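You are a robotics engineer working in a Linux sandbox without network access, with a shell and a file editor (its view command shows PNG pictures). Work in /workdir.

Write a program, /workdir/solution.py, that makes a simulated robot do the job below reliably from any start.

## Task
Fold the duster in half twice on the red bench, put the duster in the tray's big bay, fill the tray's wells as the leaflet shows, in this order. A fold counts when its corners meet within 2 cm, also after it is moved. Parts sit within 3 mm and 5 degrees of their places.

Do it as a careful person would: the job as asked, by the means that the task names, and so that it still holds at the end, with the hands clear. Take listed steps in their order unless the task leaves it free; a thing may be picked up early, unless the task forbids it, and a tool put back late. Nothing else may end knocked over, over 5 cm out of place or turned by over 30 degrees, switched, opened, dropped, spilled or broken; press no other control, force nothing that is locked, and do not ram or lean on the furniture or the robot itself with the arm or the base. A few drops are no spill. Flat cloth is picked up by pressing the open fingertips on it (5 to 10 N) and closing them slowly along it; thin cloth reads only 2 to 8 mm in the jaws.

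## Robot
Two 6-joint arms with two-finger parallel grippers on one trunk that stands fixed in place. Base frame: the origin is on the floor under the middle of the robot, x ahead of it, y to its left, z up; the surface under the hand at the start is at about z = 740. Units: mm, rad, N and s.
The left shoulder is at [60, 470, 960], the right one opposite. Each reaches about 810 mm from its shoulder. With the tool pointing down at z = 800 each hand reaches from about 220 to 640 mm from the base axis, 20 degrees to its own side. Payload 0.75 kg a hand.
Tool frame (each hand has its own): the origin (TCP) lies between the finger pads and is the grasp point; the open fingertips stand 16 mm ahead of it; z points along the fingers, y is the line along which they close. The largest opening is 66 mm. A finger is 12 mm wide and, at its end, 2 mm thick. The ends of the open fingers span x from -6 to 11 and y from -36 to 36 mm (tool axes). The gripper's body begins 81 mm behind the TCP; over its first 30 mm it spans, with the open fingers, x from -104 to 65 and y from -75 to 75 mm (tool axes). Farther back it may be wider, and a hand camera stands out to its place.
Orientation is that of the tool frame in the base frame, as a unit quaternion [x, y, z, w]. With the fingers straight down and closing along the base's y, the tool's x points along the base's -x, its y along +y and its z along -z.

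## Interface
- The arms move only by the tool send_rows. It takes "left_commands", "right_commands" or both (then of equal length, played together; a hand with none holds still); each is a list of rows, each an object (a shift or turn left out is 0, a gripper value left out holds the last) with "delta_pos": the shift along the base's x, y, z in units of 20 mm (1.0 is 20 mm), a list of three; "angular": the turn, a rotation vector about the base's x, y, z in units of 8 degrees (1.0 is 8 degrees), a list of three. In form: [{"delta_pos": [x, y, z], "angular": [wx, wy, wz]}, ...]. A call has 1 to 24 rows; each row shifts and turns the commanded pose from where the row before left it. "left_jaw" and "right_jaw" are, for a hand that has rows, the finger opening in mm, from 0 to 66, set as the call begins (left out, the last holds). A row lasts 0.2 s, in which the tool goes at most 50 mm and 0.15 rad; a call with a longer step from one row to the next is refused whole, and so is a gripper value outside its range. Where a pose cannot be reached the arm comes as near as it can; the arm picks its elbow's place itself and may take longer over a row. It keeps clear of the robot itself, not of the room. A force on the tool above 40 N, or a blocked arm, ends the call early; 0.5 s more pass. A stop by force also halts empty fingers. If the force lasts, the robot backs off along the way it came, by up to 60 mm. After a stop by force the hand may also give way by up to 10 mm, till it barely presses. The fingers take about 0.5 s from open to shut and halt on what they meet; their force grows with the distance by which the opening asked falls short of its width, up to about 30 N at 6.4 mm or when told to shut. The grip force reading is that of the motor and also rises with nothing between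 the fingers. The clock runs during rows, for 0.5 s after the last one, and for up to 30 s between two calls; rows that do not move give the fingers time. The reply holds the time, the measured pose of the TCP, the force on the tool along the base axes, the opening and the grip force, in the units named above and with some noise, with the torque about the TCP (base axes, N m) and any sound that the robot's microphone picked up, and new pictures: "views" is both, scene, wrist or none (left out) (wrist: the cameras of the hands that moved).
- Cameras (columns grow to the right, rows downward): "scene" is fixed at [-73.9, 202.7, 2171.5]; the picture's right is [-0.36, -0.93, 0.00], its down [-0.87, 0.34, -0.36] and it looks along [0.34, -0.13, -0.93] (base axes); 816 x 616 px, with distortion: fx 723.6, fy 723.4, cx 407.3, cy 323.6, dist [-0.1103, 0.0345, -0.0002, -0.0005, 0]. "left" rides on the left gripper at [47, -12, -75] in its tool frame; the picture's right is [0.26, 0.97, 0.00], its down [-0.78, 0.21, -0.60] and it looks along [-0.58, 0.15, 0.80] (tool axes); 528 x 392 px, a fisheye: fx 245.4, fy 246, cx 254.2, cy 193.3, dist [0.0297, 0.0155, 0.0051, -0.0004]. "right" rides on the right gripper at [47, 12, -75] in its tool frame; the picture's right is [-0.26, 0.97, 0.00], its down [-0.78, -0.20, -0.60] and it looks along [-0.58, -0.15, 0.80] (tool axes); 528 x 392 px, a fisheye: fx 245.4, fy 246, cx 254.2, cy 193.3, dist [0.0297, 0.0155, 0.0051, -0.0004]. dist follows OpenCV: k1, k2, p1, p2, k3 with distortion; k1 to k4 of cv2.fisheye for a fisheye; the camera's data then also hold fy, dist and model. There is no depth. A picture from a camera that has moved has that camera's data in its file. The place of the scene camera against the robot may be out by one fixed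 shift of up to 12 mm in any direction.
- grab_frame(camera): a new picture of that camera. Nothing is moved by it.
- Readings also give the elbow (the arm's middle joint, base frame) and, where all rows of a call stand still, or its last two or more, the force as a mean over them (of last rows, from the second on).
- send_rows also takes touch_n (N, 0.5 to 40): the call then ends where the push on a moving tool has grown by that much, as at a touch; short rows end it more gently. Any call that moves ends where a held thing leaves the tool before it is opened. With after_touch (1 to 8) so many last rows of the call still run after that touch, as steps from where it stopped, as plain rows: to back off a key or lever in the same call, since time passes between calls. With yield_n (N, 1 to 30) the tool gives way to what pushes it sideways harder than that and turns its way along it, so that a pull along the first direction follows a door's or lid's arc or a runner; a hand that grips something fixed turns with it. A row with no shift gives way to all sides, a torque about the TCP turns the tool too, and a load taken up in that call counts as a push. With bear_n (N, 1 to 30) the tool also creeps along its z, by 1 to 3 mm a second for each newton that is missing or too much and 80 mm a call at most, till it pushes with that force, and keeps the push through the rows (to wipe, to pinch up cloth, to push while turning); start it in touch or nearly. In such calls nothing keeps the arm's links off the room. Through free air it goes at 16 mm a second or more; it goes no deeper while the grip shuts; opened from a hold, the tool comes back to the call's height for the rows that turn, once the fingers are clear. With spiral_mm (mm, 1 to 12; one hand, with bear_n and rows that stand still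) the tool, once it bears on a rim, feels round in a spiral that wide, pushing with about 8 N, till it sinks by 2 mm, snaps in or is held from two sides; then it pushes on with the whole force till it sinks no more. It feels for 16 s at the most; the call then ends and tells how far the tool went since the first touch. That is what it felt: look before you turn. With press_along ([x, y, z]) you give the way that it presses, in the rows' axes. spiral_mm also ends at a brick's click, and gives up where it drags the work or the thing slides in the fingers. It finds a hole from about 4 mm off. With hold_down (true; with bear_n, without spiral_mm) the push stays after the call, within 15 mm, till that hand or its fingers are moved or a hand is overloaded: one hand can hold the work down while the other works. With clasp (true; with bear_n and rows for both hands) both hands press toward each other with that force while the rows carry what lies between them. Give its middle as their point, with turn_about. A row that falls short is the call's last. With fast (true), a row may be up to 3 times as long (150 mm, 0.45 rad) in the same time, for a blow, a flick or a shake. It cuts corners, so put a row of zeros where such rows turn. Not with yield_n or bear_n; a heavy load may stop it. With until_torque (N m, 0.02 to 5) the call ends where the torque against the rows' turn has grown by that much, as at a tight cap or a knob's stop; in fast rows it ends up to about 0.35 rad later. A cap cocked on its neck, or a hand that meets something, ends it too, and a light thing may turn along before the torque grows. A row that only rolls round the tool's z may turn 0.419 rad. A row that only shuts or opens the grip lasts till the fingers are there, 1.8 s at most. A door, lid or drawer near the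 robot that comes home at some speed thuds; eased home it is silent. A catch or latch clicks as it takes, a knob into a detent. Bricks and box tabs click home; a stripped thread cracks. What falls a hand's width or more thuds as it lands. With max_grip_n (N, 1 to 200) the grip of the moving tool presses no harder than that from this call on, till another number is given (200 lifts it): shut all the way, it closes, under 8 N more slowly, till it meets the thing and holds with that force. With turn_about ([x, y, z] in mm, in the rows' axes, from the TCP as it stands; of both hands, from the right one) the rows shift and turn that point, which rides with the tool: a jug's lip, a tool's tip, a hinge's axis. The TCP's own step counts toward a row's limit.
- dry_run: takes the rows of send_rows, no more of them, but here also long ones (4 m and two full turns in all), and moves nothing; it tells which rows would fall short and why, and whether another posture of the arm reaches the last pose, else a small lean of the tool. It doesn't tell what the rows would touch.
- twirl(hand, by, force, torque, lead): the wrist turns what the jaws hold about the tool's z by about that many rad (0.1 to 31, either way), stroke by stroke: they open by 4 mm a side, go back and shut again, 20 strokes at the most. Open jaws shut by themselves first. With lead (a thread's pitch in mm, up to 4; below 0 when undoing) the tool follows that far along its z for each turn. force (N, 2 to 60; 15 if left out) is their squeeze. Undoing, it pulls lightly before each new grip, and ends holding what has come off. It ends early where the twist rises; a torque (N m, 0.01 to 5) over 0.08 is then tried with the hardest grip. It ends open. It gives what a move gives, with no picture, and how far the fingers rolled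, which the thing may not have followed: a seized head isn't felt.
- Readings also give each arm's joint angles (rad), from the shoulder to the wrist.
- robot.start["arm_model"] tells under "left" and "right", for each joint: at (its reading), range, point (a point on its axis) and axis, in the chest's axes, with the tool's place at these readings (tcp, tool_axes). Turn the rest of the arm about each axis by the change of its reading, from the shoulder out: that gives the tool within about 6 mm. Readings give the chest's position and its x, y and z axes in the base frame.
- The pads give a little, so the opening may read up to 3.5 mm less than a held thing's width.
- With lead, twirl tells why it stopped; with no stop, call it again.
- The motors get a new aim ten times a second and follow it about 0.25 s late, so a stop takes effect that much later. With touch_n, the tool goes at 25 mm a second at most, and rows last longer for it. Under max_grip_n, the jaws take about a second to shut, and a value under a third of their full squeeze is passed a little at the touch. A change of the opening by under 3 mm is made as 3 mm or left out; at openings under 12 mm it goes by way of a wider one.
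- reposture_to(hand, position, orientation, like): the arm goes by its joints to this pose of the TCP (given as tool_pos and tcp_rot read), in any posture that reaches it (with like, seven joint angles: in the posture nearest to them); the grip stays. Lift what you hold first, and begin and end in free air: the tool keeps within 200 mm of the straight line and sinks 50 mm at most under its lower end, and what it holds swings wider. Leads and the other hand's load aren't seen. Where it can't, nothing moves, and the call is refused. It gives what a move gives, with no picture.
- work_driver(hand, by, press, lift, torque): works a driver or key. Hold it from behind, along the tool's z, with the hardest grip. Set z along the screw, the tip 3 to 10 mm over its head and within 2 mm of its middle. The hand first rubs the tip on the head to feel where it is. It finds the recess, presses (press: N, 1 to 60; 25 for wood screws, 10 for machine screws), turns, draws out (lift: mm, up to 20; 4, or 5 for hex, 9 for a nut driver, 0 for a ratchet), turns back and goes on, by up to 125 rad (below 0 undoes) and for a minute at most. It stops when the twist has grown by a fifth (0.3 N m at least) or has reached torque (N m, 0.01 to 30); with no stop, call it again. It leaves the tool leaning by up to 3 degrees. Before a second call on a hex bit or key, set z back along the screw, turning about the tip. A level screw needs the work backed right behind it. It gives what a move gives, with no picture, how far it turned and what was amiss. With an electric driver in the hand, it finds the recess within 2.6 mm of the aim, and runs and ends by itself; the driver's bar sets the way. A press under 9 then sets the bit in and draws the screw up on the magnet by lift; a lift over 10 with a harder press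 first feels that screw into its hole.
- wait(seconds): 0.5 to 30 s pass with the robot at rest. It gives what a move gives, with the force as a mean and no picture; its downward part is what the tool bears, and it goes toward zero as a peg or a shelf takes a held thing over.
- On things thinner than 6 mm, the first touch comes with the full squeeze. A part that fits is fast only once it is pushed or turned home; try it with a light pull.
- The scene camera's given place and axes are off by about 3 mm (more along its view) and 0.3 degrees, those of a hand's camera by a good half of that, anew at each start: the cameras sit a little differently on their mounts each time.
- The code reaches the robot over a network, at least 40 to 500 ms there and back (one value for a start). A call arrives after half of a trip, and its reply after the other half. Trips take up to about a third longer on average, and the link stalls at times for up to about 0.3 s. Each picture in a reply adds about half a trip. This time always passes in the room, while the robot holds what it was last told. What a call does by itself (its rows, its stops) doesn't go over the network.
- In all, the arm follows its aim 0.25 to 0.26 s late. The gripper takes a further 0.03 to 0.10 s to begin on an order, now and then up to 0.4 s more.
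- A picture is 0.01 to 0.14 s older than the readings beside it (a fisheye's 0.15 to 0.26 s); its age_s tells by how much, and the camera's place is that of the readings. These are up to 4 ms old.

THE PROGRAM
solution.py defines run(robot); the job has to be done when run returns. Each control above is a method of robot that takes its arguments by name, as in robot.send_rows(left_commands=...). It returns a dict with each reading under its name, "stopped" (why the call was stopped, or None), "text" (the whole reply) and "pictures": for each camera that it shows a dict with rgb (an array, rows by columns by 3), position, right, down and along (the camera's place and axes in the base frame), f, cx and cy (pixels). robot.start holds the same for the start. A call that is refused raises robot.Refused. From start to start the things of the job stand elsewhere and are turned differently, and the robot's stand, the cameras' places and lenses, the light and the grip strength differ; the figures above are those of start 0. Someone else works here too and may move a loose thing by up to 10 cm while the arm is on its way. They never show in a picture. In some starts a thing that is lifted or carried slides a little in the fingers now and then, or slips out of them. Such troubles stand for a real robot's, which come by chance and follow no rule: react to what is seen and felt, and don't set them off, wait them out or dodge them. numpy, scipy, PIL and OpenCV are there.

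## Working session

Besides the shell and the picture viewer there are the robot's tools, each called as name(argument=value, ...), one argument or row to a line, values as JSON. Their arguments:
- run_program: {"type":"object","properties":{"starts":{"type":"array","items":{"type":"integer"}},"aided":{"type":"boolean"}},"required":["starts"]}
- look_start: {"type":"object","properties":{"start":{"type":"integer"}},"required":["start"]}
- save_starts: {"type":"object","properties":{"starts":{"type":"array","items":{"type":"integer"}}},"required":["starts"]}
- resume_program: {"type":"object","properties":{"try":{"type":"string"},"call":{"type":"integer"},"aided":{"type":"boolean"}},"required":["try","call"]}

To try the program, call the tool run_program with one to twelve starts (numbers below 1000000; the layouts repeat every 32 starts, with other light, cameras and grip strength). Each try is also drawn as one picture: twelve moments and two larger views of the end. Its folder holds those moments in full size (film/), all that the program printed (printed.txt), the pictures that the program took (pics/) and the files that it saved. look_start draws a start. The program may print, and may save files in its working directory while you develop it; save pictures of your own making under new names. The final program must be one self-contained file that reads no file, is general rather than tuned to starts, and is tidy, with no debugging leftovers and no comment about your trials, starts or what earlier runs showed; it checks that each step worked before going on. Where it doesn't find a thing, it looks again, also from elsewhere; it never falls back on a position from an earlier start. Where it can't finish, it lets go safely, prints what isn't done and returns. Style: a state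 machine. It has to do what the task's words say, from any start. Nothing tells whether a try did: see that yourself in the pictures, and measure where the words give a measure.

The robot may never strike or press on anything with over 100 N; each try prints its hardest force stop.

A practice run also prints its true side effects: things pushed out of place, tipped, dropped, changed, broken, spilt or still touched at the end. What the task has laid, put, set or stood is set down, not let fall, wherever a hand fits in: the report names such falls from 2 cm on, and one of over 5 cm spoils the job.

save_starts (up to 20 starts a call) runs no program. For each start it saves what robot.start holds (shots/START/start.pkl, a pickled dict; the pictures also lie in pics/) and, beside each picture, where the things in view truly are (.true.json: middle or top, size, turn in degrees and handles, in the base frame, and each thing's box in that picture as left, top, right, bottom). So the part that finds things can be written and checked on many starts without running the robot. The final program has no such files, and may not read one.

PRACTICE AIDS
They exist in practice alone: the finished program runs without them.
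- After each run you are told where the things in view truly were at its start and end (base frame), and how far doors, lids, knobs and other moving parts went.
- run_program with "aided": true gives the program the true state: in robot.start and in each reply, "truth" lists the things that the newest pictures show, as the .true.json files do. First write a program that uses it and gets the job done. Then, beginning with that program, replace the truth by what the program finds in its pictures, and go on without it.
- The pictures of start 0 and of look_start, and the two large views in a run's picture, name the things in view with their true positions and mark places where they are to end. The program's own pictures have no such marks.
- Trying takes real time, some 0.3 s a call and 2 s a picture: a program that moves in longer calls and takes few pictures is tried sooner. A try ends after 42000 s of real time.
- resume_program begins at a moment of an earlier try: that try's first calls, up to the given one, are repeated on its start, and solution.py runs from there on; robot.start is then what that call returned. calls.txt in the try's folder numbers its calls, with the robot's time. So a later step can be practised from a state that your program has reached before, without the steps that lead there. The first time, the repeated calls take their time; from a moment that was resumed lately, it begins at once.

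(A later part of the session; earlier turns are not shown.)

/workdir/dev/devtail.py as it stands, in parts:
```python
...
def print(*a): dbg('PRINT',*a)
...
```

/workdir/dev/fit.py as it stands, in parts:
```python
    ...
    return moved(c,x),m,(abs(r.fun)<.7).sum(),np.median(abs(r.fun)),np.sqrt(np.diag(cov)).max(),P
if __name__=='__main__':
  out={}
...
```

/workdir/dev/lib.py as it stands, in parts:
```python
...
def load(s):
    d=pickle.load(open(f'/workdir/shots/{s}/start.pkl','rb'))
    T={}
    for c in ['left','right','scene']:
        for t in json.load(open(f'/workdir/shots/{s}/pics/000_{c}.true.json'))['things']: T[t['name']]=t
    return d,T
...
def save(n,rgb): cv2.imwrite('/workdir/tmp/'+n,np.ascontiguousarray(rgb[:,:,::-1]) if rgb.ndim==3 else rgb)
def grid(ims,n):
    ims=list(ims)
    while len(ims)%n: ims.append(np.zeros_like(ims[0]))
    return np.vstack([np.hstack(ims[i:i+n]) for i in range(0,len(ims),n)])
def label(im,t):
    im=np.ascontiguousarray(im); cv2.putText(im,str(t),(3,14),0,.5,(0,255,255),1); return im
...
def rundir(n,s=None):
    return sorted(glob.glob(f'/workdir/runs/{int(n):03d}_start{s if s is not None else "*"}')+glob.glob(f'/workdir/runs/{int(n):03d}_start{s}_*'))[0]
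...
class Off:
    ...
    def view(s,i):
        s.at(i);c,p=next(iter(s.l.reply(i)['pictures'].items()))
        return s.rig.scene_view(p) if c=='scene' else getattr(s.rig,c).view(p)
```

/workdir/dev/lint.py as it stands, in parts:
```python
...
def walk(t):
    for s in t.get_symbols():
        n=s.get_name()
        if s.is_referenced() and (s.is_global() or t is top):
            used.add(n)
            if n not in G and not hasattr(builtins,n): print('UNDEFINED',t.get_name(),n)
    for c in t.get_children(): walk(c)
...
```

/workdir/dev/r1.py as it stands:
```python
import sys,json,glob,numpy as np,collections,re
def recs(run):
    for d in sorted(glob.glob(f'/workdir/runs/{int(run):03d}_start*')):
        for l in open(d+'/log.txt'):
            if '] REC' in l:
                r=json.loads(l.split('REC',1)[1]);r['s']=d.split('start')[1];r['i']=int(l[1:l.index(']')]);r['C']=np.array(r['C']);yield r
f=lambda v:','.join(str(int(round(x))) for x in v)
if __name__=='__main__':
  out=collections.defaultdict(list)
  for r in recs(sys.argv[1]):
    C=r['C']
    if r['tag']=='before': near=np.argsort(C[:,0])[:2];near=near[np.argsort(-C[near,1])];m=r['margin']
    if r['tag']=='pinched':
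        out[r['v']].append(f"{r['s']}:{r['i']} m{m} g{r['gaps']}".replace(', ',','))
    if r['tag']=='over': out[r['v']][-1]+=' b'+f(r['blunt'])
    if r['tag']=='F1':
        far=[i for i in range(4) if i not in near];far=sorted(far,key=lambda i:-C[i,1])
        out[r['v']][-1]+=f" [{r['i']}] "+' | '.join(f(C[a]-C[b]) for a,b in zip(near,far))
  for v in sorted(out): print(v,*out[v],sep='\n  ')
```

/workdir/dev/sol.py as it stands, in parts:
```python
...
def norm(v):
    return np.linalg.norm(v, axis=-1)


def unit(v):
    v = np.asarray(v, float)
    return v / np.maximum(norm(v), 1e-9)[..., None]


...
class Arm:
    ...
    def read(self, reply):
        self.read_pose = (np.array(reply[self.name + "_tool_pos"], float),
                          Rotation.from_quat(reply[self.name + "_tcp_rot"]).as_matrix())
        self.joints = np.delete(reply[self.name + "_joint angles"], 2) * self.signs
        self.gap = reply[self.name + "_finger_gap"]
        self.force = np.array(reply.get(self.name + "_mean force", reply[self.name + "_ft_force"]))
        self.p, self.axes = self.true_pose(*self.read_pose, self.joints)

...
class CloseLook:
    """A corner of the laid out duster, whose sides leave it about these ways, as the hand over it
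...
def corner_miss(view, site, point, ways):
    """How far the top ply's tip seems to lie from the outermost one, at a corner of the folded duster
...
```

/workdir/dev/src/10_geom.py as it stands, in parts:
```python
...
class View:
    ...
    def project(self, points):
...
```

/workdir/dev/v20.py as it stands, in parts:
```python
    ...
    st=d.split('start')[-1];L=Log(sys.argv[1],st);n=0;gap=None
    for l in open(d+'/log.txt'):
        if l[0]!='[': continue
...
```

```bash
cd /workdir/dev; cat > mkpeek.py <<'E'
import sys,pickle,glob,re,json,os
from lib import *
import sol
from sol import unit,norm
os.makedirs('/workdir/tmp/pk',exist_ok=True)
for n in sys.argv[1:]:
  D=[]
  for d in sorted(glob.glob(f'/workdir/runs/{n}_start*')):
    if "STATE find_parts" not in open(d+"/log.txt").read() or not os.path.exists(d+'/log.pkl'): continue
    st=d.split('start')[-1];o=Off(n,st);l=o.l
    for s in l.S:
        if s[2]=='outline': ol=s[3]
        if s[2]=='peek':
            try: v=o.view(s[0])
            except FileNotFoundError: v=None
            D.append(dict(run=n,st=st,i=s[0],F=s[3],C=s[4],tag=s[5],a=s[6],view=v,site=o.site,ol=ol))
  for k in range(0,len(D),30): pickle.dump(D[k:k+30],open(f'/workdir/tmp/pk/{n}_{k}.pkl','wb'))
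  print(n,len(D),sum(d['view'] is not None for d in D))
E
python3 mkpeek.py 055 056 057 058 059
cat > t16.py <<'E'
import pickle,sys,time,glob,json
from lib import *
import sol
from sol import unit,norm
D=[d for f in sorted(glob.glob('/workdir/tmp/pk/*.pkl')) for d in pickle.load(open(f,'rb'))]
R=[]
for d in D:
    if d['tag']=='X' and d['a']==0:
        F=d['F'];C=d['C'];W=unit(F[[3,1]]-F[0])
        if d['view'] is not None: m=sol.corner_miss(d['view'],d['site'],F[0],W)
        else:
            m=[json.loads(l[l.index('{'):]).get('miss',-1) for l in open(rundir(d['run'],d['st'])+'/log.txt') if 'REC {"tag": "X"' in l and int(l[1:l.index(']')])>=d['i']];m=m[0] if m else -1
        box=max(cv2.minAreaRect(np.float32(d['ol'][:,:2]))[1])
        L=(C-F[0])@np.r_[W,[[0,0,1]]].T;L=L[np.argsort(L[:,2])]
        d.update(miss=m,box=box,L=L,sp=norm(C[:,None]-C).max(),sp2=norm((C[:,None]-C)[...,:2]).max(),adj=norm(C-np.roll(C,1,0)).max());R.append(d)
if __name__=='__main__':
  for d in sorted(R,key=lambda d:d['miss']):
    if 0<=d['miss']<19: print(d['run'],d['st'],d['i'],'miss %.0f box %.0f sp %.0f adj %.0f 2d %.0f'%(d['miss'],d['box'],d['sp'],d['adj'],d['sp2']),'BAD' if d['sp']>20 else '   ',d['L'].round().astype(int).tolist(),'' if d['view'] else 'nopic')
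E
python3 t16.py
```

```text
055 68 62
056 47 33
055 106 242 miss 6 box 172 sp 21 adj 21 2d 18 BAD [[6, 13, -1], [8, 14, 0], [3, -3, 11], [7, 3, 14]] 
055 111 262 miss 7 box 164 sp 13 adj 10 2d 10     [[6, -1, -1], [3, 7, -1], [-2, 5, 7], [6, 3, 8]] 
056 120 590 miss 7 box 164 sp 200 adj 200 2d 200 BAD [[13, 9, -1], [8, 17, 1], [5, 13, 7], [154, 149, 13]] 
055 107 723 miss 10 box 163 sp 18 adj 18 2d 12     [[2, 1, -1], [11, -1, 0], [0, -4, 1], [6, -2, 17]] 
055 106 441 miss 11 box 165 sp 12 adj 11 2d 6     [[8, 6, -1], [5, 8, -1], [8, 4, 10], [4, 5, 10]] 
055 105 261 miss 12 box 172 sp 25 adj 24 2d 24 BAD [[4, 22, -1], [12, 21, -1], [5, -2, 6], [14, 4, 10]] 
055 105 475 miss 12 box 164 sp 21 adj 21 2d 21 BAD [[2, 0, -1], [17, 14, 1], [4, -1, 6], [4, 7, 11]] 
055 107 557 miss 12 box 163 sp 18 adj 18 2d 9     [[1, -1, -1], [-1, 0, 7], [2, 1, 12], [4, 7, 15]] 
055 107 300 miss 13 box 171 sp 21 adj 21 2d 19 BAD [[5, 4, 0], [11, -2, 0], [-4, 2, 2], [15, 1, 11]] 
056 122 407 miss 14 box 174 sp 23 adj 21 2d 23 BAD [[-1, -1, -1], [0, 22, -1], [6, 18, 0], [0, 12, 16]] 
055 100 398 miss 15 box 164 sp 17 adj 17 2d 10     [[5, 2, -1], [5, 3, 0], [-1, 2, 5], [9, 1, 16]] 
055 110 291 miss 17 box 171 sp 19 adj 19 2d 16     [[11, 7, -1], [18, 5, -1], [2, 2, 6], [16, 8, 17]] 
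055 109 513 miss 18 box 170 sp 15 adj 15 2d 14     [[6, 2, 0], [16, 5, 1], [19, 7, 2], [16, 6, 11]] 
055 106 734 miss 19 box 165 sp 19 adj 19 2d 11     [[-1, 3, 2], [0, 7, 2], [9, 8, 9], [8, 6, 18]] Traceback (most recent call last):
  File "/workdir/dev/mkpeek.py", line 10, in <module>
    st=d.split('start')[-1];o=Off(n,st);l=o.l
                              ~~~^^^^^^
  File "/workdir/dev/lib.py", line 67, in __init__
    s.rig=g=sol.Rig(types.SimpleNamespace(start=l.reply(0)))
                                                ~~~~~~~^^^
  File "/workdir/dev/lib.py", line 53, in reply
    r=dict(s.L[i][2]);r['pictures']={k:{**p,'rgb':cv2.imdecode(s.raw(p['rgb']),1)} for k,p in r['pictures'].items()};return r
                                                               ~~~~~^^^^^^^^^^
  File "/workdir/dev/lib.py", line 56, in raw
    if k//40 not in s.ch: s.ch[k//40]=pickle.load(open(s.dir+'/pics%d.pkl'%(k//40),'rb'))
                                                  ~~~~^^^^^^^^^^^^^^^^^^^^^^^^^^^^^^^^^^
FileNotFoundError: [Errno 2] No such file or directory: '/workdir/runs/057_start125/pics0.pkl'
```

```bash
cd /workdir/dev; python3 - <<'E'
s=open('mkpeek.py').read()
s=s.replace("st=d.split('start')[-1];o=Off(n,st);l=o.l","st=d.split('start')[-1]\n    try: o=Off(n,st);l=o.l\n    except FileNotFoundError: continue")
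open('mkpeek.py','w').write(s)
E
python3 mkpeek.py 057 058 059; python3 t16.py
```

```text
057 63 55
058 65 44
059 23 16
059 184 565 miss 4 box 170 sp 19 adj 19 2d 18     [[8, 23, -1], [14, 22, -1], [13, 6, 7], [11, 9, 7]] 
057 133 276 miss 4 box 177 sp 40 adj 40 2d 40 BAD [[-4, 19, -1], [-7, 8, 0], [9, 2, 2], [32, 3, 3]] 
059 183 576 miss 5 box 169 sp 16 adj 15 2d 13     [[3, 10, -1], [7, 10, -1], [0, -1, 5], [0, 3, 12]] nopic
058 177 567 miss 6 box 163 sp 13 adj 10 2d 7     [[2, 0, -1], [3, 0, 2], [2, 2, 9], [8, -1, 11]] 
059 180 298 miss 6 box 163 sp 11 adj 11 2d 7     [[4, 1, -1], [-1, 7, -1], [2, 2, 8], [1, 2, 9]] 
055 106 242 miss 6 box 172 sp 21 adj 21 2d 18 BAD [[6, 13, -1], [8, 14, 0], [3, -3, 11], [7, 3, 14]] 
055 111 262 miss 7 box 164 sp 13 adj 10 2d 10     [[6, -1, -1], [3, 7, -1], [-2, 5, 7], [6, 3, 8]] 
056 120 590 miss 7 box 164 sp 200 adj 200 2d 200 BAD [[13, 9, -1], [8, 17, 1], [5, 13, 7], [154, 149, 13]] 
059 183 249 miss 7 box 162 sp 11 adj 11 2d 4     [[-2, -3, 1], [1, -3, 2], [1, -6, 8], [1, -2, 12]] nopic
057 124 239 miss 7 box 163 sp 15 adj 13 2d 7     [[0, 2, -1], [-1, 8, -1], [1, 3, 11], [-2, 1, 12]] 
059 183 438 miss 8 box 162 sp 21 adj 21 2d 20 BAD [[-4, 9, -1], [-5, 12, 3], [4, -5, 7], [0, -5, 8]] 
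058 176 215 miss 8 box 164 sp 17 adj 17 2d 9     [[5, 2, -1], [10, 3, 0], [1, 4, 6], [4, 7, 15]] 
057 129 207 miss 8 box 161 sp 12 adj 12 2d 9     [[8, 12, -1], [12, 11, -1], [11, 4, 6], [12, 10, 10]] 
059 183 733 miss 8 box 162 sp 23 adj 23 2d 21 BAD [[-4, 10, -1], [-7, 13, 3], [10, 0, 11], [0, -2, 11]] 
057 126 301 miss 9 box 163 sp 13 adj 13 2d 7     [[-1, 6, -1], [4, 4, 0], [6, 5, 5], [1, 8, 12]] 
059 188 241 miss 9 box 166 sp 12 adj 9 2d 12     [[1, 12, -1], [-3, 1, 0], [0, 6, 1], [0, 7, 6]] 
057 155 306 miss 10 box 162 sp 13 adj 11 2d 6     [[-1, 2, 0], [2, 1, 0], [-2, -3, 5], [-4, 2, 11]] 
055 107 723 miss 10 box 163 sp 18 adj 18 2d 12     [[2, 1, -1], [11, -1, 0], [0, -4, 1], [6, -2, 17]] 
055 106 441 miss 11 box 165 sp 12 adj 11 2d 6     [[8, 6, -1], [5, 8, -1], [8, 4, 10], [4, 5, 10]] 
058 171 400 miss 11 box 165 sp 17 adj 17 2d 7     [[6, 0, -1], [5, -2, 0], [-1, 2, 7], [6, 4, 16]] 
059 187 299 miss 11 box 161 sp 14 adj 14 2d 10     [[-4, 4, 4], [-1, 5, 4], [-1, 3, 6], [6, 3, 14]] nopic
057 129 409 miss 12 box 165 sp 14 adj 14 2d 12     [[8, 11, -1], [17, 4, 5], [8, 10, 5], [20, 12, 6]] 
055 105 261 miss 12 box 172 sp 25 adj 24 2d 24 BAD [[4, 22, -1], [12, 21, -1], [5, -2, 6], [14, 4, 10]] 
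055 105 475 miss 12 box 164 sp 21 adj 21 2d 21 BAD [[2, 0, -1], [17, 14, 1], [4, -1, 6], [4, 7, 11]] 
055 107 557 miss 12 box 163 sp 18 adj 18 2d 9     [[1, -1, -1], [-1, 0, 7], [2, 1, 12], [4, 7, 15]] 
059 179 824 miss 12 box 165 sp 19 adj 19 2d 17     [[14, 7, 2], [-1, 3, 6], [-1, 1, 9], [1, 7, 16]] 
057 155 474 miss 12 box 160 sp 16 adj 16 2d 7     [[-7, 2, 0], [-5, 3, 1], [-5, -3, 5], [0, 0, 14]] 
057 127 240 miss 13 box 163 sp 18 adj 18 2d 13     [[3, 5, 1], [9, 4, 1], [7, 3, 9], [16, 9, 13]] 
057 132 424 miss 13 box 167 sp 23 adj 21 2d 22 BAD [[5, 19, -1], [3, 22, 0], [6, 0, 6], [12, 5, 9]] 
055 107 300 miss 13 box 171 sp 21 adj 21 2d 19 BAD [[5, 4, 0], [11, -2, 0], [-4, 2, 2], [15, 1, 11]] 
059 185 275 miss 13 box 164 sp 18 adj 16 2d 13     [[7, 11, -1], [3, 13, -1], [13, 4, 11], [8, 7, 13]] nopic
058 172 615 miss 14 box 163 sp 18 adj 18 2d 10     [[11, 9, -1], [4, 4, -1], [5, 1, 0], [5, 8, 16]] 
056 122 407 miss 14 box 174 sp 23 adj 21 2d 23 BAD [[-1, -1, -1], [0, 22, -1], [6, 18, 0], [0, 12, 16]] 
059 189 603 miss 14 box 166 sp 24 adj 24 2d 15 BAD [[1, -1, -1], [3, -3, 5], [14, 3, 16], [12, 5, 19]] 
055 100 398 miss 15 box 164 sp 17 adj 17 2d 10     [[5, 2, -1], [5, 3, 0], [-1, 2, 5], [9, 1, 16]] 
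057 137 540 miss 15 box 173 sp 31 adj 31 2d 27 BAD [[6, -1, -1], [3, 26, -1], [10, 23, -1], [20, 6, 14]] 
057 131 425 miss 15 box 166 sp 11 adj 11 2d 9     [[4, 2, -1], [8, 1, 3], [-1, 3, 8], [5, 5, 9]] 
059 181 836 miss 16 box 165 sp 16 adj 13 2d 13     [[-2, 6, -1], [0, -1, 0], [-4, 9, 11], [2, -2, 11]] 
059 186 663 miss 17 box 163 sp 15 adj 15 2d 8     [[-1, -3, 1], [-3, -1, 6], [3, -1, 12], [3, 4, 14]] 
057 128 229 miss 17 box 163 sp 21 adj 21 2d 14 BAD [[2, 6, -1], [3, 4, -1], [7, 2, 6], [16, 7, 14]] 
055 110 291 miss 17 box 171 sp 19 adj 19 2d 16     [[11, 7, -1], [18, 5, -1], [2, 2, 6], [16, 8, 17]] 
055 109 513 miss 18 box 170 sp 15 adj 15 2d 14     [[6, 2, 0], [16, 5, 1], [19, 7, 2], [16, 6, 11]] 
055 106 734 miss 19 box 165 sp 19 adj 19 2d 11     [[-1, 3, 2], [0, 7, 2], [9, 8, 9], [8, 6, 18]] 
059 178 900 miss 19 box 170 sp 21 adj 21 2d 18 BAD [[12, 6, -1], [5, 7, 2], [12, 9, 11], [21, 1, 14]] 
```

```bash
cd /workdir/dev; grep -h "def peek" -A14 exp35.py exp32.py | head -50; cat > v21.py <<'E'
from t16 import *
ims=[]
for key in ['055 106 242','055 105 261','055 105 475','055 111 262','057 132 424','057 137 540','059 183 438','059 183 733','059 184 565','059 189 603','056 120 590','059 180 298']:
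    r,st,i=key.split()
    for d in D:
        if d['run']==r and d['st']==st and 0<=d['i']-int(i)<5 and d['view'] is not None and (d['a'] in(0,25)) and d['tag']=='X':
            v=d['view'];c=v.project(d['F'][0]) if hasattr(v,'project') else None
            c=np.ravel(c)[:2];im=cv2.getRectSubPix(v.rgb,(130,110),(float(c[0]),float(c[1])+15))
            im=np.uint8(np.clip(cv2.resize(im,None,fx=3,fy=3,interpolation=cv2.INTER_CUBIC)*1.2,0,255))
            for k,p in enumerate(d['C'][np.argsort(d['C'][:,2])]):
                q=(np.ravel(v.project(p))[:2]-c+[64.5,54.5-15]+.5)*3
                cv2.circle(im,tuple(int(x) for x in q),2,[(0,0,255),(0,255,255),(0,255,0),(255,255,255)][k],-1)
            ims.append(label(im,f"{key} a{d['a']}"))
save('a.png',grid(ims,4));print(len(ims))
E
grep -n "def " src/10_geom.py | tr '\n' ' '; python3 v21.py
```

```text
def peek(g,site,arm,o,tag,**k):
    F=o.frame();z=site.floor(o.middle);first=1;c=at_height(F[0],z)
    for a,yaw,t,off,h,n in ((0,-45,0,along(-45*DEG)*12,36,3),(3,-45,30,along(-45*DEG)*-20,26,2),(1,-90,35,along(0)*15+along(np.pi/2)*35,22,1)):
        q=arm.eased(c+off+UP*h,yaw*DEG,leaning(yaw*DEG,t*DEG),tip=TIP,most=20*DEG)
        if q and room(q,OPEN,site.blocks())>5:
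            (travel(g,{arm:q},jaws={arm:OPEN}) if first else g.move({arm:[q]},rest=3));first=0
            for j in range(n): g.look(arm);keep('peek',F,TC(),tag,a+10*j)
    rec(tag,F=F,box=np.array(o.box()),**k)
    travel(g,{arm:arm.rest})
class Job3(Job):
    def smooth(s):
        rec('F2',p=1)
        return Job.smooth(s)
    def check_packet(s):
        r=Job.check_packet(s)
--
def peek(g,site,arm,o,tag,**k):
    F=o.frame();z=site.floor(o.middle)
    for h,a in ((36,0),(50,25)):
        p=arm.eased(at_height(F[0],z)+along(-45*DEG)*a+UP*h,-45*DEG,tip=TIP,most=20*DEG)
        if p and room(p,OPEN,site.blocks())>5: 
            (g.move({arm:[p]},rest=2) if a and norm(arm.p-p[0])<60 else travel(g,{arm:p},jaws={arm:OPEN}));g.look(arm);keep('peek',F,TC(),tag,a)
    rec(tag,F=F,box=np.array(o.box()),**k);travel(g,{arm:arm.rest})
def stow(rig,site,corner,v,F):
    arm=rig.right;ty=site.tray[2];mid=site.on_tray(*BIG_BAY[:2],TRAY_FLOOR_Z)
    if v==0:
        way=along(ty-np.pi/4);yaw=heading(-way)+pinch_corner(rig,site,arm,corner,PACKET_GAP,backward=0);end=mid+way*82
    else:
        bite={1:32,2:24,3:28}[v]
        P,inw,way=(corner.point,unit(F[0]-F[2]),along(ty-np.pi/4)) if v<3 else ((F[1]+F[2])/2,unit(np.cross(UP,F[2]-F[1])),along(ty-np.pi/2))
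        ridge=heading(inw)+np.pi/2
3:def rot_z(a): 8:def rot_y(a): 13:def turn(vector): 17:def turn_of(matrix): 21:def norm(v): 25:def unit(v): 30:def wrap(angle, period=2 * np.pi): 34:def heading(v): 38:def along(angle): 42:def at_height(p, z): 46:def attitude(yaw, tilt=(0.0, 0.0, 0.0)): 51:def leaning(direction, angle): 56:def tilt_of(axes): 61:def yaw_of(axes): 65:def to_world(place, points): 70:def to_local(place, points): 74:def segment_distance(points, a, b): 82:    def __init__(self, picture, gain=1.0): 96:    def placed(self, position, axes): 101:    def nudged(self, change): 104:    def project(self, points): 118:    def rays(self, pixels): 127:    def hit(self, pixels, z): 132:    def sample(self, image, points, mode=cv2.INTER_LINEAR): 135:    def sees(self, points): 139:def sample(image, pixels, mode=cv2.INTER_LINEAR): 16
```

View /workdir/tmp/a.png

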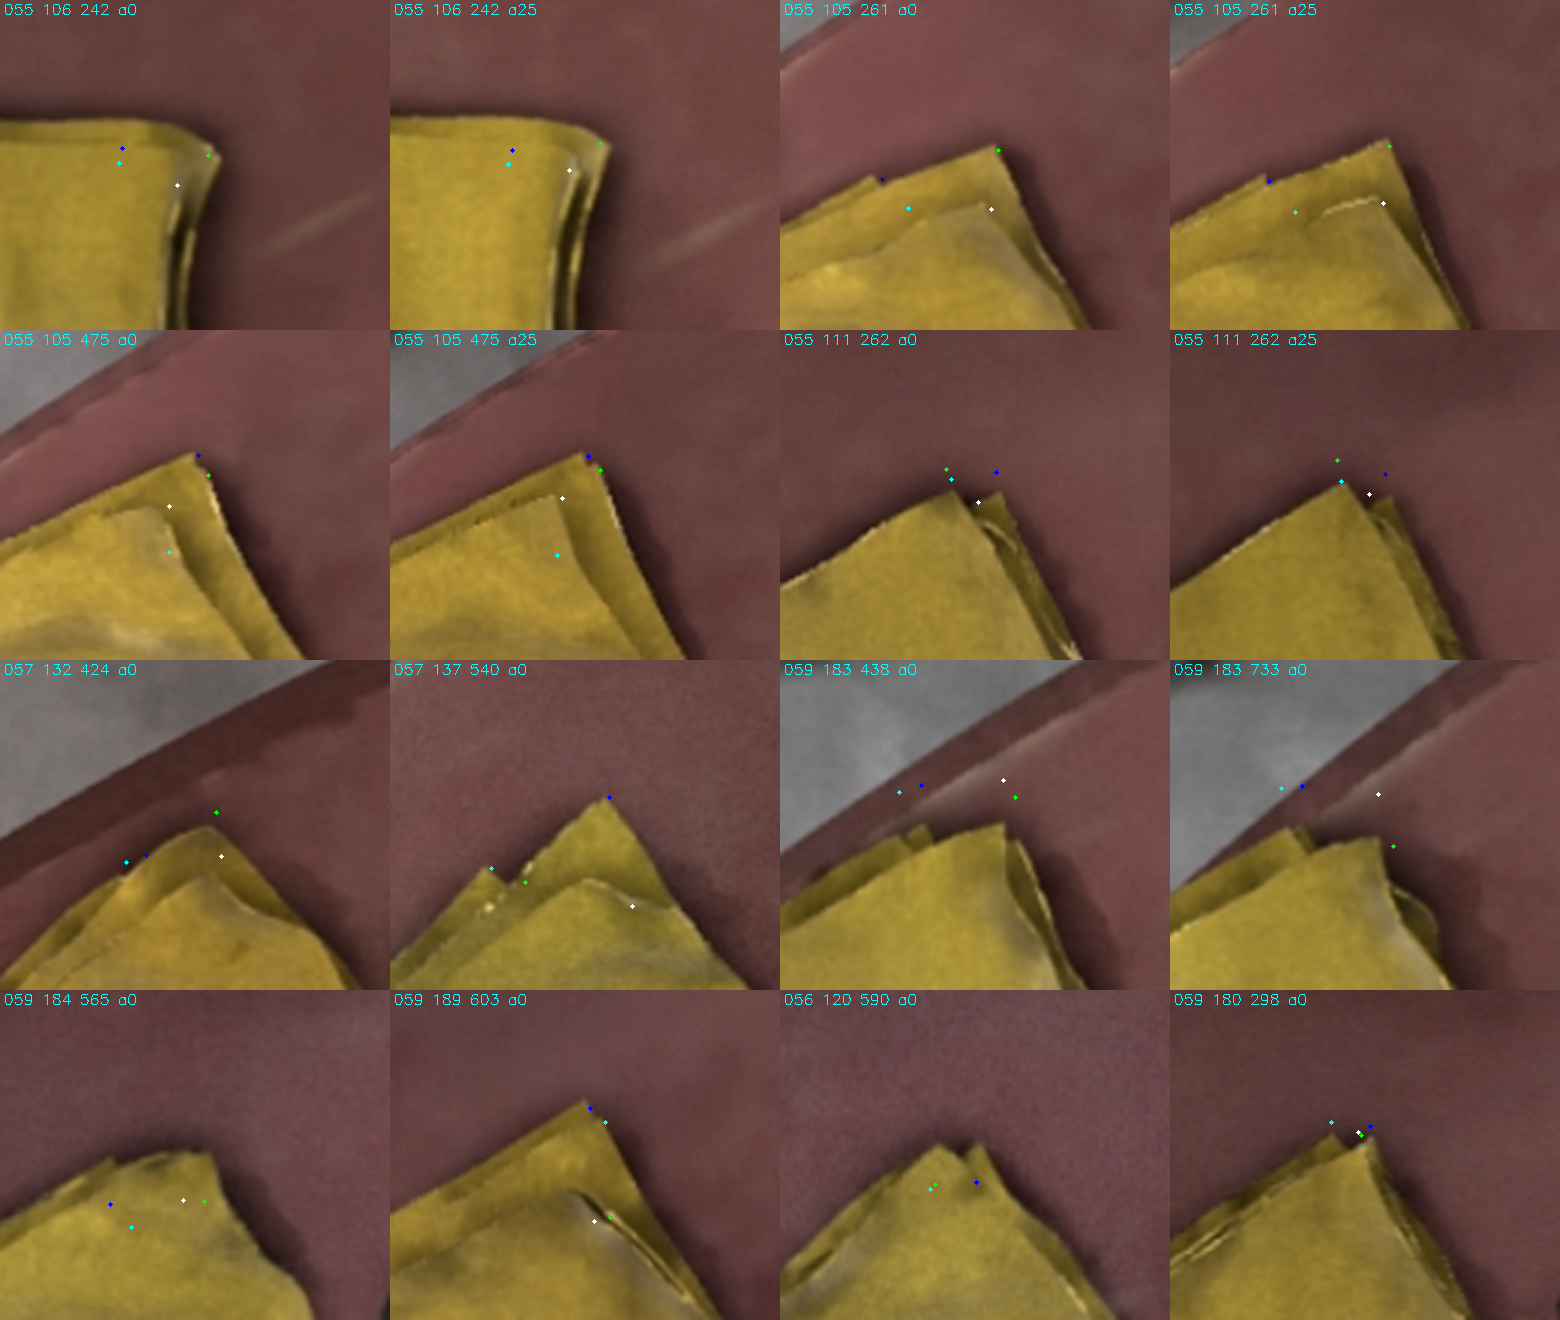

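```bash
cd /workdir/dev; cat > t17.py <<'E'
from t16 import *
for d in sorted(R,key=lambda d:d['miss']):
    if 0<=d['miss']<19 and d['view'] is not None:
        F=d['F'];W=unit(F[[3,1]]-F[0]);c=sol.CloseLook(d['view'],d['site'],F[0],W)
        L=d['L'];over=L[:2,1].mean()-L[2:,1].min()
        S=norm(np.roll(F,-1,0)-F)
        print(d['run'],d['st'],d['i'],'miss %2.0f box %.0f blunt %4.1f sp %2.0f 2d %2.0f over %3.0f'%(d['miss'],d['box'],c.blunt,d['sp'],d['sp2'],over),'BAD' if d['sp']>20 else '   ',S.round())
E
python3 t17.py
```

```text
059 184 565 miss  4 box 170 blunt  5.2 sp 19 2d 18 over  17     [163. 162. 170. 160.]
057 133 276 miss  4 box 177 blunt  4.2 sp 40 2d 40 over  12 BAD [158. 161. 162. 179.]
058 177 567 miss  6 box 163 blunt  0.7 sp 13 2d  7 over   1     [158. 160. 156. 160.]
059 180 298 miss  6 box 163 blunt  2.3 sp 11 2d  7 over   2     [160. 161. 152. 159.]
055 106 242 miss  6 box 172 blunt  3.2 sp 21 2d 18 over  16 BAD [157. 160. 172. 163.]
055 111 262 miss  7 box 164 blunt  5.2 sp 13 2d 10 over  -0     [163. 162. 158. 164.]
056 120 590 miss  7 box 164 blunt  3.0 sp 200 2d 200 over  -0 BAD [163. 160. 158. 158.]
057 124 239 miss  7 box 163 blunt  3.3 sp 15 2d  7 over   4     [160. 160. 162. 161.]
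059 183 438 miss  8 box 162 blunt  5.6 sp 21 2d 20 over  16 BAD [157. 157. 158. 162.]
058 176 215 miss  8 box 164 blunt  3.8 sp 17 2d  9 over  -1     [155. 161. 161. 166.]
057 129 207 miss  8 box 161 blunt  5.9 sp 12 2d  9 over   7     [160. 160. 159. 158.]
059 183 733 miss  8 box 162 blunt  6.2 sp 23 2d 21 over  14 BAD [159. 153. 156. 162.]
057 126 301 miss  9 box 163 blunt  3.1 sp 13 2d  7 over   1     [163. 163. 154. 159.]
059 188 241 miss  9 box 166 blunt  0.2 sp 12 2d 12 over   1     [167. 162. 155. 162.]
057 155 306 miss 10 box 162 blunt  2.6 sp 13 2d  6 over   5     [157. 159. 158. 163.]
055 107 723 miss 10 box 163 blunt  0.3 sp 18 2d 12 over   4     [157. 159. 159. 163.]
055 106 441 miss 11 box 165 blunt  1.9 sp 12 2d  6 over   3     [160. 165. 149. 164.]
058 171 400 miss 11 box 165 blunt  3.4 sp 17 2d  7 over  -3     [155. 161. 154. 165.]
057 129 409 miss 12 box 165 blunt  5.1 sp 14 2d 12 over  -3     [155. 156. 161. 167.]
055 105 261 miss 12 box 172 blunt  1.3 sp 25 2d 24 over  23 BAD [164. 158. 156. 160.]
055 105 475 miss 12 box 164 blunt  0.2 sp 21 2d 21 over   8 BAD [158. 161. 159. 158.]
055 107 557 miss 12 box 163 blunt -0.4 sp 18 2d  9 over  -2     [159. 163. 160. 161.]
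059 179 824 miss 12 box 165 blunt  5.7 sp 19 2d 17 over   4     [157. 161. 162. 161.]
057 155 474 miss 12 box 160 blunt  1.8 sp 16 2d  7 over   5     [156. 159. 157. 159.]
057 127 240 miss 13 box 163 blunt  2.1 sp 18 2d 13 over   1     [158. 161. 159. 163.]
057 132 424 miss 13 box 167 blunt  3.8 sp 23 2d 22 over  20 BAD [167. 160. 167. 160.]
055 107 300 miss 13 box 171 blunt  1.8 sp 21 2d 19 over   0 BAD [156. 161. 158. 167.]
058 172 615 miss 14 box 163 blunt  0.6 sp 18 2d 10 over   5     [159. 159. 157. 160.]
056 122 407 miss 14 box 174 blunt  1.4 sp 23 2d 23 over  -1 BAD [166. 166. 169. 157.]
059 189 603 miss 14 box 166 blunt  1.0 sp 24 2d 15 over  -5 BAD [154. 161. 159. 164.]
055 100 398 miss 15 box 164 blunt  1.0 sp 17 2d 10 over   1     [158. 155. 158. 164.]
057 137 540 miss 15 box 173 blunt -0.3 sp 31 2d 27 over   6 BAD [168. 158. 165. 156.]
057 131 425 miss 15 box 166 blunt  3.2 sp 11 2d  9 over  -1     [161. 162. 154. 166.]
059 181 836 miss 16 box 165 blunt  2.6 sp 16 2d 13 over   4     [163. 156. 156. 162.]
059 186 663 miss 17 box 163 blunt  0.9 sp 15 2d  8 over  -0     [160. 161. 160. 161.]
057 128 229 miss 17 box 163 blunt  2.0 sp 21 2d 14 over   2 BAD [156. 157. 161. 162.]
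055 110 291 miss 17 box 171 blunt  3.7 sp 19 2d 16 over   4     [153. 161. 161. 169.]
055 109 513 miss 18 box 170 blunt  0.2 sp 15 2d 14 over  -3     [159. 159. 159. 172.]
055 106 734 miss 19 box 165 blunt  0.7 sp 19 2d 11 over  -1     [154. 162. 158. 160.]
059 178 900 miss 19 box 170 blunt  3.3 sp 21 2d 18 over   6 BAD [170. 159. 160. 157.]
```

```bash
cd /workdir/dev; python3 - <<'E'
import ast,glob,os,time
seen=set()
files=[f for v in range(1,11) for f in sorted(glob.glob(f'src_v{v}/4*.py'))]
for f in files:
    for n in ast.parse(open(f).read()).body:
        if isinstance(n,ast.FunctionDef) and any(k in n.name for k in('fold','nudge','tug','smooth','iron','pat','trim','square','lay_','tidy')):
            d=' '.join((ast.get_docstring(n) or '').split())
            if (n.name,d) not in seen: seen.add((n.name,d));print(f.split('/')[0],n.name,':',d)
for k in range(1,37):
    s=open(f'exp{k}.py').read()
    try: print(k,[n.name for n in ast.walk(ast.parse(s)) if isinstance(n,ast.FunctionDef) and n.name!='run'][:9],end='; ')
    except Exception: pass
E
```

```text
src_v1 largest_patch : 
src_v1 fold : Fold a held duster in half; False if it had to be laid down unfolded.
src_v2 is_folded : Whether its outline is that of a duster folded in half so many times.
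src_v2 lay_flat : 
src_v2 fold_once : Lift the spread duster by the middles of two edges, so that it hangs double, and lay it down. The upper half lies slacker, and so leaves a rim of the lower one bare.
src_v2 fold_again : Lift the folded duster by the middles of its long sides, and lay it down toward the tray.
src_v3 lay_double : Lift the duster by its new crease, so that it hangs double, and lay it down. Each half is trailed over the bench in turn, which takes the curl out of its corners.
src_v3 fold_once : Fold the spread duster, taking it by the middles of two edges.
src_v3 fold_again : Fold the once folded duster, taking it by the middles of its open edge and its crease.
src_v4 fold_once : Lift the spread duster by the middles of two edges, so that it hangs double, and lay it down. Each half is trailed over the bench in turn, which takes the curl out of its corners.
src_v4 fold_again : Fold the once folded duster: the left hand carries its right end over to its left end and wipes it flat, while the right hand watches that no ply stays behind.
src_v5 fold_once : Hang the duster by its near edge, draw its lower half onto the bench, lay the held edge on the trailing one and wipe it flat.
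src_v6 fold : Hang the duster from its held hem, draw its lower half onto the bench and lay that hem over the trailing one. The left hand holds it this margin from its corner. The hem is let go a little above the lower half, which lets what the jaws had gathered unfold.
src_v6 fold_once : Fold the spread duster, held by its near hem.
src_v6 fold_again : Fold the once folded duster, held by its right end; corner is the open one of that end.
src_v6 smooth : Stroke the twice folded duster's open corner flat, while the right hand holds it down.
src_v7 fold_once : Hang the spread duster from its near hem, draw its lower half onto the bench and lay the held hem over the trailing one.
src_v7 fold_again : Lift the once folded duster's right end, draw its left end into the reach of both hands and lay the one on the other.
src_v7 smooth : Stroke the twice folded duster flat, this way toward a point of its open end, while the right hand holds its crease down.
src_v10 lay_end : 
1 []; 2 ['st', 'go', 'see']; 3 ['tr', 'see']; 4 ['see_cloth', 'pinch', 'pinch_pose', 'hold', 'spread', 'both', 'go']; 5 ['hold', 'go', 'go2']; 6 []; 7 ['clear_lane', 'cloth', 'second', 'inway']; 8 []; 9 ['first', 'second']; 10 ['at']; 11 []; 12 ['poses', 'go', 'over']; 13 ['grab', 'poses', 'go', 'over']; 14 ['tq']; 15 ['grab', 'fold2', 'stow2', 'go', 'see', 'over']; 16 ['grab', 'fold2', 'stow2']; 17 ['desc', 'tipped', 'fold2', 'stow2', 'lpose', 'go', 'over']; 18 ['C']; 19 ['rel']; 20 ['desc', 'fold2', 'stow2', 'go']; 21 ['C']; 22 ['desc', 'pinch_edge', 'least', 'letgo', 'fold1', 'fold2', 'stow2', 'go']; 23 []; 24 []; 25 ['peek', 'stow', 'read_duster', 'next_part']; 26 ['trial']; 27 ['fold1']; 28 ['TC', 'rec', 'f1', 'f2', 'fold_once', 'fold_again', 'read_duster']; 29 ['peek', 'fold_once', 'fold_again', 'smooth',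 'stow', 'next_part', 'read_duster']; 30 ['nudge', 'peek', 'fold_again', 'wipe', 'smooth', 'check_bay', 'read_duster']; 31 ['peek', 'smooth', 'stow', 'check_bay', 'read_duster', 'next_part']; 32 ['peek', 'stow', 'pinch_heap', 'smooth', 'over', 'stow', 'check_bay', 'read_duster']; 33 ['peek', 'unfurl', 'smooth', 'over', 'stow', 'check_bay', 'read_duster']; 34 ['peek', 'lay_end', 'smooth', 'over', 'stow', 'check_bay', 'read_duster']; 35 ['peek', 'smooth', 'check_packet', 'check_bay', 'read_duster']; 36 ['smooth', 'over', 'slack', 'check_packet', 'check_bay', 'shake_out', 'read_duster']; 
```

```bash
cd /workdir/dev; cat r22.py; python3 r22.py 059 | cut -c1-220 | head -60
```

```text
from r1 import *
R=[]
for n in sys.argv[1:]:
  for r in recs(n):
    C=r['C'];t=r['tag']
    if t=='before':
        near=np.argsort(C[:,0])[:2];near=near[np.argsort(-C[near,1])]
        far=sorted([i for i in range(4) if i not in near],key=lambda i:-C[i,1]);o=[far[0],near[0],near[1],far[1]]
    if t=='strip': S=C[o];O=[];i0=r['i']
    if t=='over' and 'gaps' in r: O.append((C[o],np.array(r['ends']),r['a'],r['gaps']))
    if t=='down2': Dn=C[o];tips=np.array(r['tips'])
    if t=='F2': p=r['p'];L=C[o]
    if t=='X':
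        X=C[o];dy=(X[2:,1]-X[0,1])
        R.append((dy.mean(),f"{r['s']}:{i0} p{p} dy{f(dy)} dx{f(X[1:,0]-X[0,0])} | A{S[0,1]:.0f} {O[0][0][0,1]-S[0,1]:.0f} e{O[0][1][1]-O[0][0][0,1]:.0f} a{O[0][2]} | {f((O[1][0][0]-O[0][0][0])[:2])} e{O[1][1][1]-O[1][0][0,1]:.0f} a{O[1][2]} D{f(O[1][0][3]-O[1][0][0])} | {Dn[0,1]-O[1][0][0,1]:.0f} {L[0,1]-Dn[0,1]:.0f} {X[0,1]-L[0,1]:.0f}"))
for r in sorted(R): print(r[1])
187:637 p1 dy1,-135 dx2,2,144 | A245 -154 e2 a1 | 0,0 e2 a0 D150,-163,10 | -1 41 -1
181:228 p1 dy7,-84 dx5,-1,106 | A236 -161 e-1 a8 | 0,0 e-1 a8 D117,-150,7 | 0 38 1
182:143 p1 dy-9,-33 dx1,0,-7 | A222 -164 e6 a6 | 1,10 e6 a1 D15,-92,51 | 10 34 97
188:403 p1 dy-5,-9 dx1,-9,0 | A229 -149 e-1 a6 | 0,0 e-1 a6 D27,-84,59 | 1 38 5
179:771 p1 dy-6,-5 dx0,15,2 | A222 -156 e16 a-4 | 0,6 e16 a-6 D-5,-75,52 | 2 39 3
189:550 p1 dy-4,-6 dx2,14,12 | A232 -160 e0 a2 | 0,0 e0 a2 D12,-79,55 | 2 42 -3
186:598 p1 dy-2,-7 dx-2,4,3 | A224 -162 e-2 a5 | 1,7 e-3 a3 D17,-95,55 | 1 40 -2
178:846 p1 dy4,-4 dx-7,10,0 | A220 -168 e-3 a8 | 1,7 e-4 a6 D21,-77,68 | 3 46 6
179:546 p1 dy8,-7 dx5,11,23 | A238 -148 e3 a2 | 2,3 e6 a1 D18,-75,50 | 2 37 0
183:197 p1 dy3,-1 dx3,3,3 | A224 -158 e-1 a6 | 1,10 e-1 a2 D13,-86,53 | 1 0 6
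187:251 p1 dy1,1 dx3,3,10 | A228 -158 e6 a4 | 0,0 e5 a6 D12,-82,39 | 1 41 -1
181:785 p1 dy7,-3 dx3,6,-3 | A217 -155 e6 a2 | 0,5 e5 a0 D9,-76,61 | 4 42 8
180:233 p1 dy5,5 dx4,2,1 | A231 -169 e5 a5 | 0,1 e6 a4 D11,-82,49 | 4 15 2
180:538 p1 dy14,-3 dx-2,15,6 | A240 -161 e6 a0 | 2,10 e4 a-4 D7,-88,49 | 8 46 1
184:234 p1 dy14,0 dx5,19,29 | A209 -170 e16 a14 | 0,0 e14 a15 D50,-53,57 | -1 39 92
183:526 p1 dy10,6 dx3,-6,-5 | A240 -171 e-1 a8 | 0,5 e-2 a7 D21,-73,47 | -1 1 -7
185:227 p1 dy10,6 dx4,9,5 | A220 -160 e1 a12 | -1,13 e-1 a6 D22,-81,64 | 0 34 1
188:190 p1 dy11,5 dx-1,-4,-1 | A216 -164 e-2 a5 | 0,1 e-1 a6 D13,-78,70 | 2 28 0
183:669 p1 dy8,12 dx-3,16,7 | A235 -174 e-2 a4 | 0,10 e-0 a-3 D12,-91,63 | -1 41 -7
187:483 p1 dy21,0 dx-1,-5,-3 | A225 -143 e9 a4 | 0,3 e8 a2 D12,-66,53 | 2 35 5
186:236 p1 dy12,13 dx6,1,19 | A220 -157 e11 a8 | 0,0 e7 a8 D49,-66,44 | 10 0 -6
183:387 p1 dy14,14 dx-2,9,5 | A242 -170 e-1 a5 | 0,1 e-2 a5 D12,-84,62 | 0 42 -10
184:511 p1 dy14,17 dx6,3,5 | A229 -167 e7 a8 | 0,5 e4 a7 D42,-82,50 | 0 39 -9
185:386 p1 dy25,15 dx3,1,14 | A245 -177 e4 a7 | 1,9 e6 a2 D31,-94,62 | 8 4 -6
```

```bash
cd /workdir/dev; diff <(grep -E "^(HEM_|END_|STAGGER|FIRST|SECOND|LET_)" src_v10/45_fold.py) <(grep -E "^(HEM_|END_|STAGGER|FIRST|SECOND|LET_)" src/45_fold.py); for n in 056 057 058; do grep -hE "^(HEM_SKEW|END_SAG|STAGGER)" /workdir/runs/${n}_start*/solution.py | cut -c1-24 | sort -u | tr '\n' ';'; echo; done; cat r1.py; cat > r26.py <<'E'
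from r1 import *
from numpy.linalg import norm
def loc(C):
    return C
R=[];RS=[]
for n in sys.argv[1:]:
  for r in recs(n):
    C=r['C'];t=r['tag']
    if t=='before':
        near=np.argsort(C[:,0])[:2];near=near[np.argsort(-C[near,1])]
        far=sorted([i for i in range(4) if i not in near],key=lambda i:-C[i,1]);o=[far[0],near[0],near[1],far[1]];B=C[o];hem=norm(B[1]-B[2]);i0=r['i']
    if t=='laid' and r['h']==30:
        S=C[o];w=S[0]-S[3];w[2]=0;ln=norm(w);w/=ln;M=np.array([np.cross(w,[0,0,1]),w,[0,0,1]])
        s=dict(id=f"{n} {r['s']}:{i0}",n=n,l=M@(S[1]-S[0]),r=M@(S[2]-S[3]),hem=hem,tail=ln,top=norm(S[1]-S[2]),bz=B[1:3,2]-741);RS.append(s)
    if t=='X':
        X=C[o];F=np.array(r['F']);w=F[0]-F[1];w/=norm(w);M=np.array([np.cross(w,[0,0,1]),w,[0,0,1]])
        s['X']=(X[1:]-X[0])@M.T;s['sp']=norm(X[:,None]-X,axis=-1).max()
if __name__=='__main__':
 for s in RS:
    if s['n']==sys.argv[-1]: print(s['id'],'hem %.0f tail %.0f top %.0f'%(s['hem'],s['tail'],s['top']),'L',f(s['l']),'R',f(s['r']),*(['->',f(s['X'][0]),'|',f(s['X'][1]),'|',f(s['X'][2]),'=%.0f'%s['sp']] if 'X' in s else []))
 for n in sys.argv[1:]:
    A=np.array([np.r_[s['l'],s['r']] for s in RS if s['n']==n]);m=np.median(A,0);print(n,len(A),'F1',f(m),'sd',f(1.48*np.median(abs(A-m),0)))
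    A=np.array([s['X'].ravel() for s in RS if s['n']==n and 'X' in s]);m=np.median(A,0);print(n,len(A),'F2',f(m),'sd',f(1.48*np.median(abs(A-m),0)))
E
python3 r26.py 055 056 057 058 059
```

```text
1a2,3
> END_SAG = 2.0           # how much of its margin a held end loses by hanging in a curve
> HEM_SKEW = 1.7 * DEG    # how far the trailing hem swings as the held one is laid on it
STAGGER = 4.0           ;
STAGGER = 2.0           ;
END_SAG = 5.0           ;STAGGER = 2.0           ;
import sys,json,glob,numpy as np,collections,re
def recs(run):
    for d in sorted(glob.glob(f'/workdir/runs/{int(run):03d}_start*')):
        for l in open(d+'/log.txt'):
            if '] REC' in l:
                r=json.loads(l.split('REC',1)[1]);r['s']=d.split('start')[1];r['i']=int(l[1:l.index(']')]);r['C']=np.array(r['C']);yield r
f=lambda v:','.join(str(int(round(x))) for x in v)
if __name__=='__main__':
  out=collections.defaultdict(list)
  for r in recs(sys.argv[1]):
    C=r['C']
    if r['tag']=='before': near=np.argsort(C[:,0])[:2];near=near[np.argsort(-C[near,1])];m=r['margin']
    if r['tag']=='pinched':
        out[r['v']].append(f"{r['s']}:{r['i']} m{m} g{r['gaps']}".replace(', ',','))
    if r['tag']=='over': out[r['v']][-1]+=' b'+f(r['blunt'])
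    if r['tag']=='F1':
        far=[i for i in range(4) if i not in near];far=sorted(far,key=lambda i:-C[i,1])
        out[r['v']][-1]+=f" [{r['i']}] "+' | '.join(f(C[a]-C[b]) for a,b in zip(near,far))
  for v in sorted(out): print(v,*out[v],sep='\n  ')
059 178:227 hem 310 tail 313 top 311 L 3,-2,1 R 0,0,0
059 178:687 hem 308 tail 311 top 288 L 4,-22,9 R 5,1,8
059 178:812 hem 309 tail 310 top 293 L -5,-6,6 R 6,12,-5 -> -7,-2,3 | 10,5,15 | 0,-4,12 =21
059 179:385 hem 308 tail 304 top 302 L 6,-2,-5 R -11,1,-2
059 179:513 hem 313 tail 298 top 302 L 4,-2,5 R -13,-6,-4 -> 5,2,3 | 12,7,6 | 22,-9,0 =24
059 179:737 hem 304 tail 299 top 297 L -3,11,8 R 9,13,13 -> 0,2,3 | 16,-4,-4 | 3,-5,10 =19
059 180:133 hem 313 tail 310 top 299 L 9,1,0 R -18,13,-1
059 180:200 hem 315 tail 309 top 306 L 5,2,7 R -4,5,-2 -> 4,6,0 | 2,5,9 | 1,5,10 =11
059 180:505 hem 310 tail 309 top 302 L 1,-7,-7 R -1,0,6 -> -1,-4,0 | 10,18,8 | 7,-1,17 =26
059 181:195 hem 313 tail 314 top 306 L 8,-3,1 R 5,6,4 -> 5,0,1 | 0,7,7 | 96,-96,3 =141
059 181:470 hem 311 tail 306 top 298 L -4,2,-2 R 5,12,1
059 181:552 hem 306 tail 304 top 294 L 1,-1,7 R -15,9,4
059 181:696 hem 305 tail 309 top 293 L -4,-2,4 R -10,15,22
059 181:752 hem 317 tail 303 top 308 L 4,6,1 R 4,1,3 -> 2,7,1 | 5,8,12 | -3,-3,12 =16
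059 182:110 hem 313 tail 312 top 301 L 2,-5,2 R -4,6,8 -> 2,-2,4 | 4,-8,17 | 10,-32,26 =43
059 182:474 hem 305 tail 307 top 278 L -12,-8,5 R -18,21,5
059 182:603 hem 307 tail 311 top 302 L 2,-8,3 R 2,1,2
059 183:163 hem 314 tail 313 top 310 L 6,-2,0 R 0,2,4 -> 3,0,1 | 3,2,7 | 3,-1,11 =11
059 183:353 hem 314 tail 311 top 300 L 1,-6,11 R 4,5,1 -> -2,-3,4 | 8,14,8 | 4,14,9 =21
059 183:492 hem 313 tail 312 top 308 L 5,-3,1 R -1,1,10 -> 3,0,0 | -4,11,6 | -4,7,13 =16
059 183:635 hem 311 tail 309 top 291 L 1,-4,11 R 17,14,0 -> -3,-2,4 | 15,10,12 | 5,13,12 =23
059 184:201 hem 310 tail 314 top 295 L 5,-5,1 R -10,14,0 -> 5,1,0 | 13,19,11 | 27,9,18 =34
059 184:478 hem 313 tail 310 top 307 L 11,-4,5 R 1,-1,-1 -> 6,1,0 | 3,14,8 | 5,17,8 =19
059 185:193 hem 312 tail 307 top 305 L 9,-1,1 R 7,0,1 -> 4,2,0 | 10,9,12 | 6,5,14 =18
059 185:353 hem 310 tail 308 top 310 L 5,2,10 R 0,0,1 -> 3,3,0 | 2,25,0 | 15,15,18 =27
059 186:203 hem 314 tail 308 top 300 L 5,5,6 R -9,13,7 -> 8,12,1 | 3,12,4 | 21,10,12 =26
059 186:565 hem 311 tail 314 top 292 L -9,-9,5 R 2,14,-4 -> -2,-2,5 | 4,-2,11 | 4,-7,13 =15
059 187:218 hem 313 tail 310 top 303 L 0,-3,-1 R -5,4,7 -> 3,-1,0 | 3,1,2 | 10,1,10 =14
059 187:450 hem 313 tail 305 top 301 L 1,4,1 R -10,9,2 -> -1,5,1 | -4,21,0 | -3,0,3 =22
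059 187:603 hem 316 tail 311 top 308 L 3,-2,4 R -1,1,1 -> 2,2,3 | 2,1,4 | 151,-127,8 =198
059 188:156 hem 314 tail 310 top 303 L -6,-5,5 R 3,3,4 -> -1,6,2 | -4,11,1 | -1,5,7 =12
059 188:369 hem 311 tail 306 top 300 L 2,0,1 R -8,7,10 -> 2,7,0 | -9,-4,7 | -1,-9,17 =23
059 188:701 hem 306 tail 312 top 294 L 6,-3,6 R 14,16,21
059 189:200 hem 315 tail 312 top 301 L 5,0,2 R -6,11,12
059 189:460 hem 311 tail 305 top 305 L 12,0,0 R 0,1,2
059 189:516 hem 310 tail 312 top 295 L 1,-8,15 R 12,9,3 -> 2,2,6 | 14,-4,17 | 12,-6,20 =24
059 189:657 hem 315 tail 302 top 295 L 11,2,0 R -16,10,8
055 25 F1 7,-1,2,-4,11,3 sd 6,6,3,12,5,4
055 22 F2 3,1,0,2,5,6,4,2,14 sd 5,4,0,10,10,5,8,8,5
056 32 F1 9,0,3,-2,6,0 sd 7,5,4,8,7,3
056 21 F2 5,4,1,-1,4,5,7,-15,10 sd 2,6,1,19,16,7,18,32,6
057 22 F1 3,-2,3,-4,5,1 sd 5,4,4,9,4,3
057 20 F2 2,2,0,4,7,6,8,2,12 sd 3,3,1,6,7,4,9,6,4
058 23 F1 2,-1,4,-5,7,1 sd 6,4,4,6,4,3
058 19 F2 3,4,1,-4,1,4,-1,-3,12 sd 8,5,1,9,9,6,7,5,4
059 37 F1 3,-2,3,0,6,3 sd 3,4,4,8,7,4
059 24 F2 2,1,1,4,7,8,5,0,12 sd 4,4,1,8,9,5,8,10,5
```

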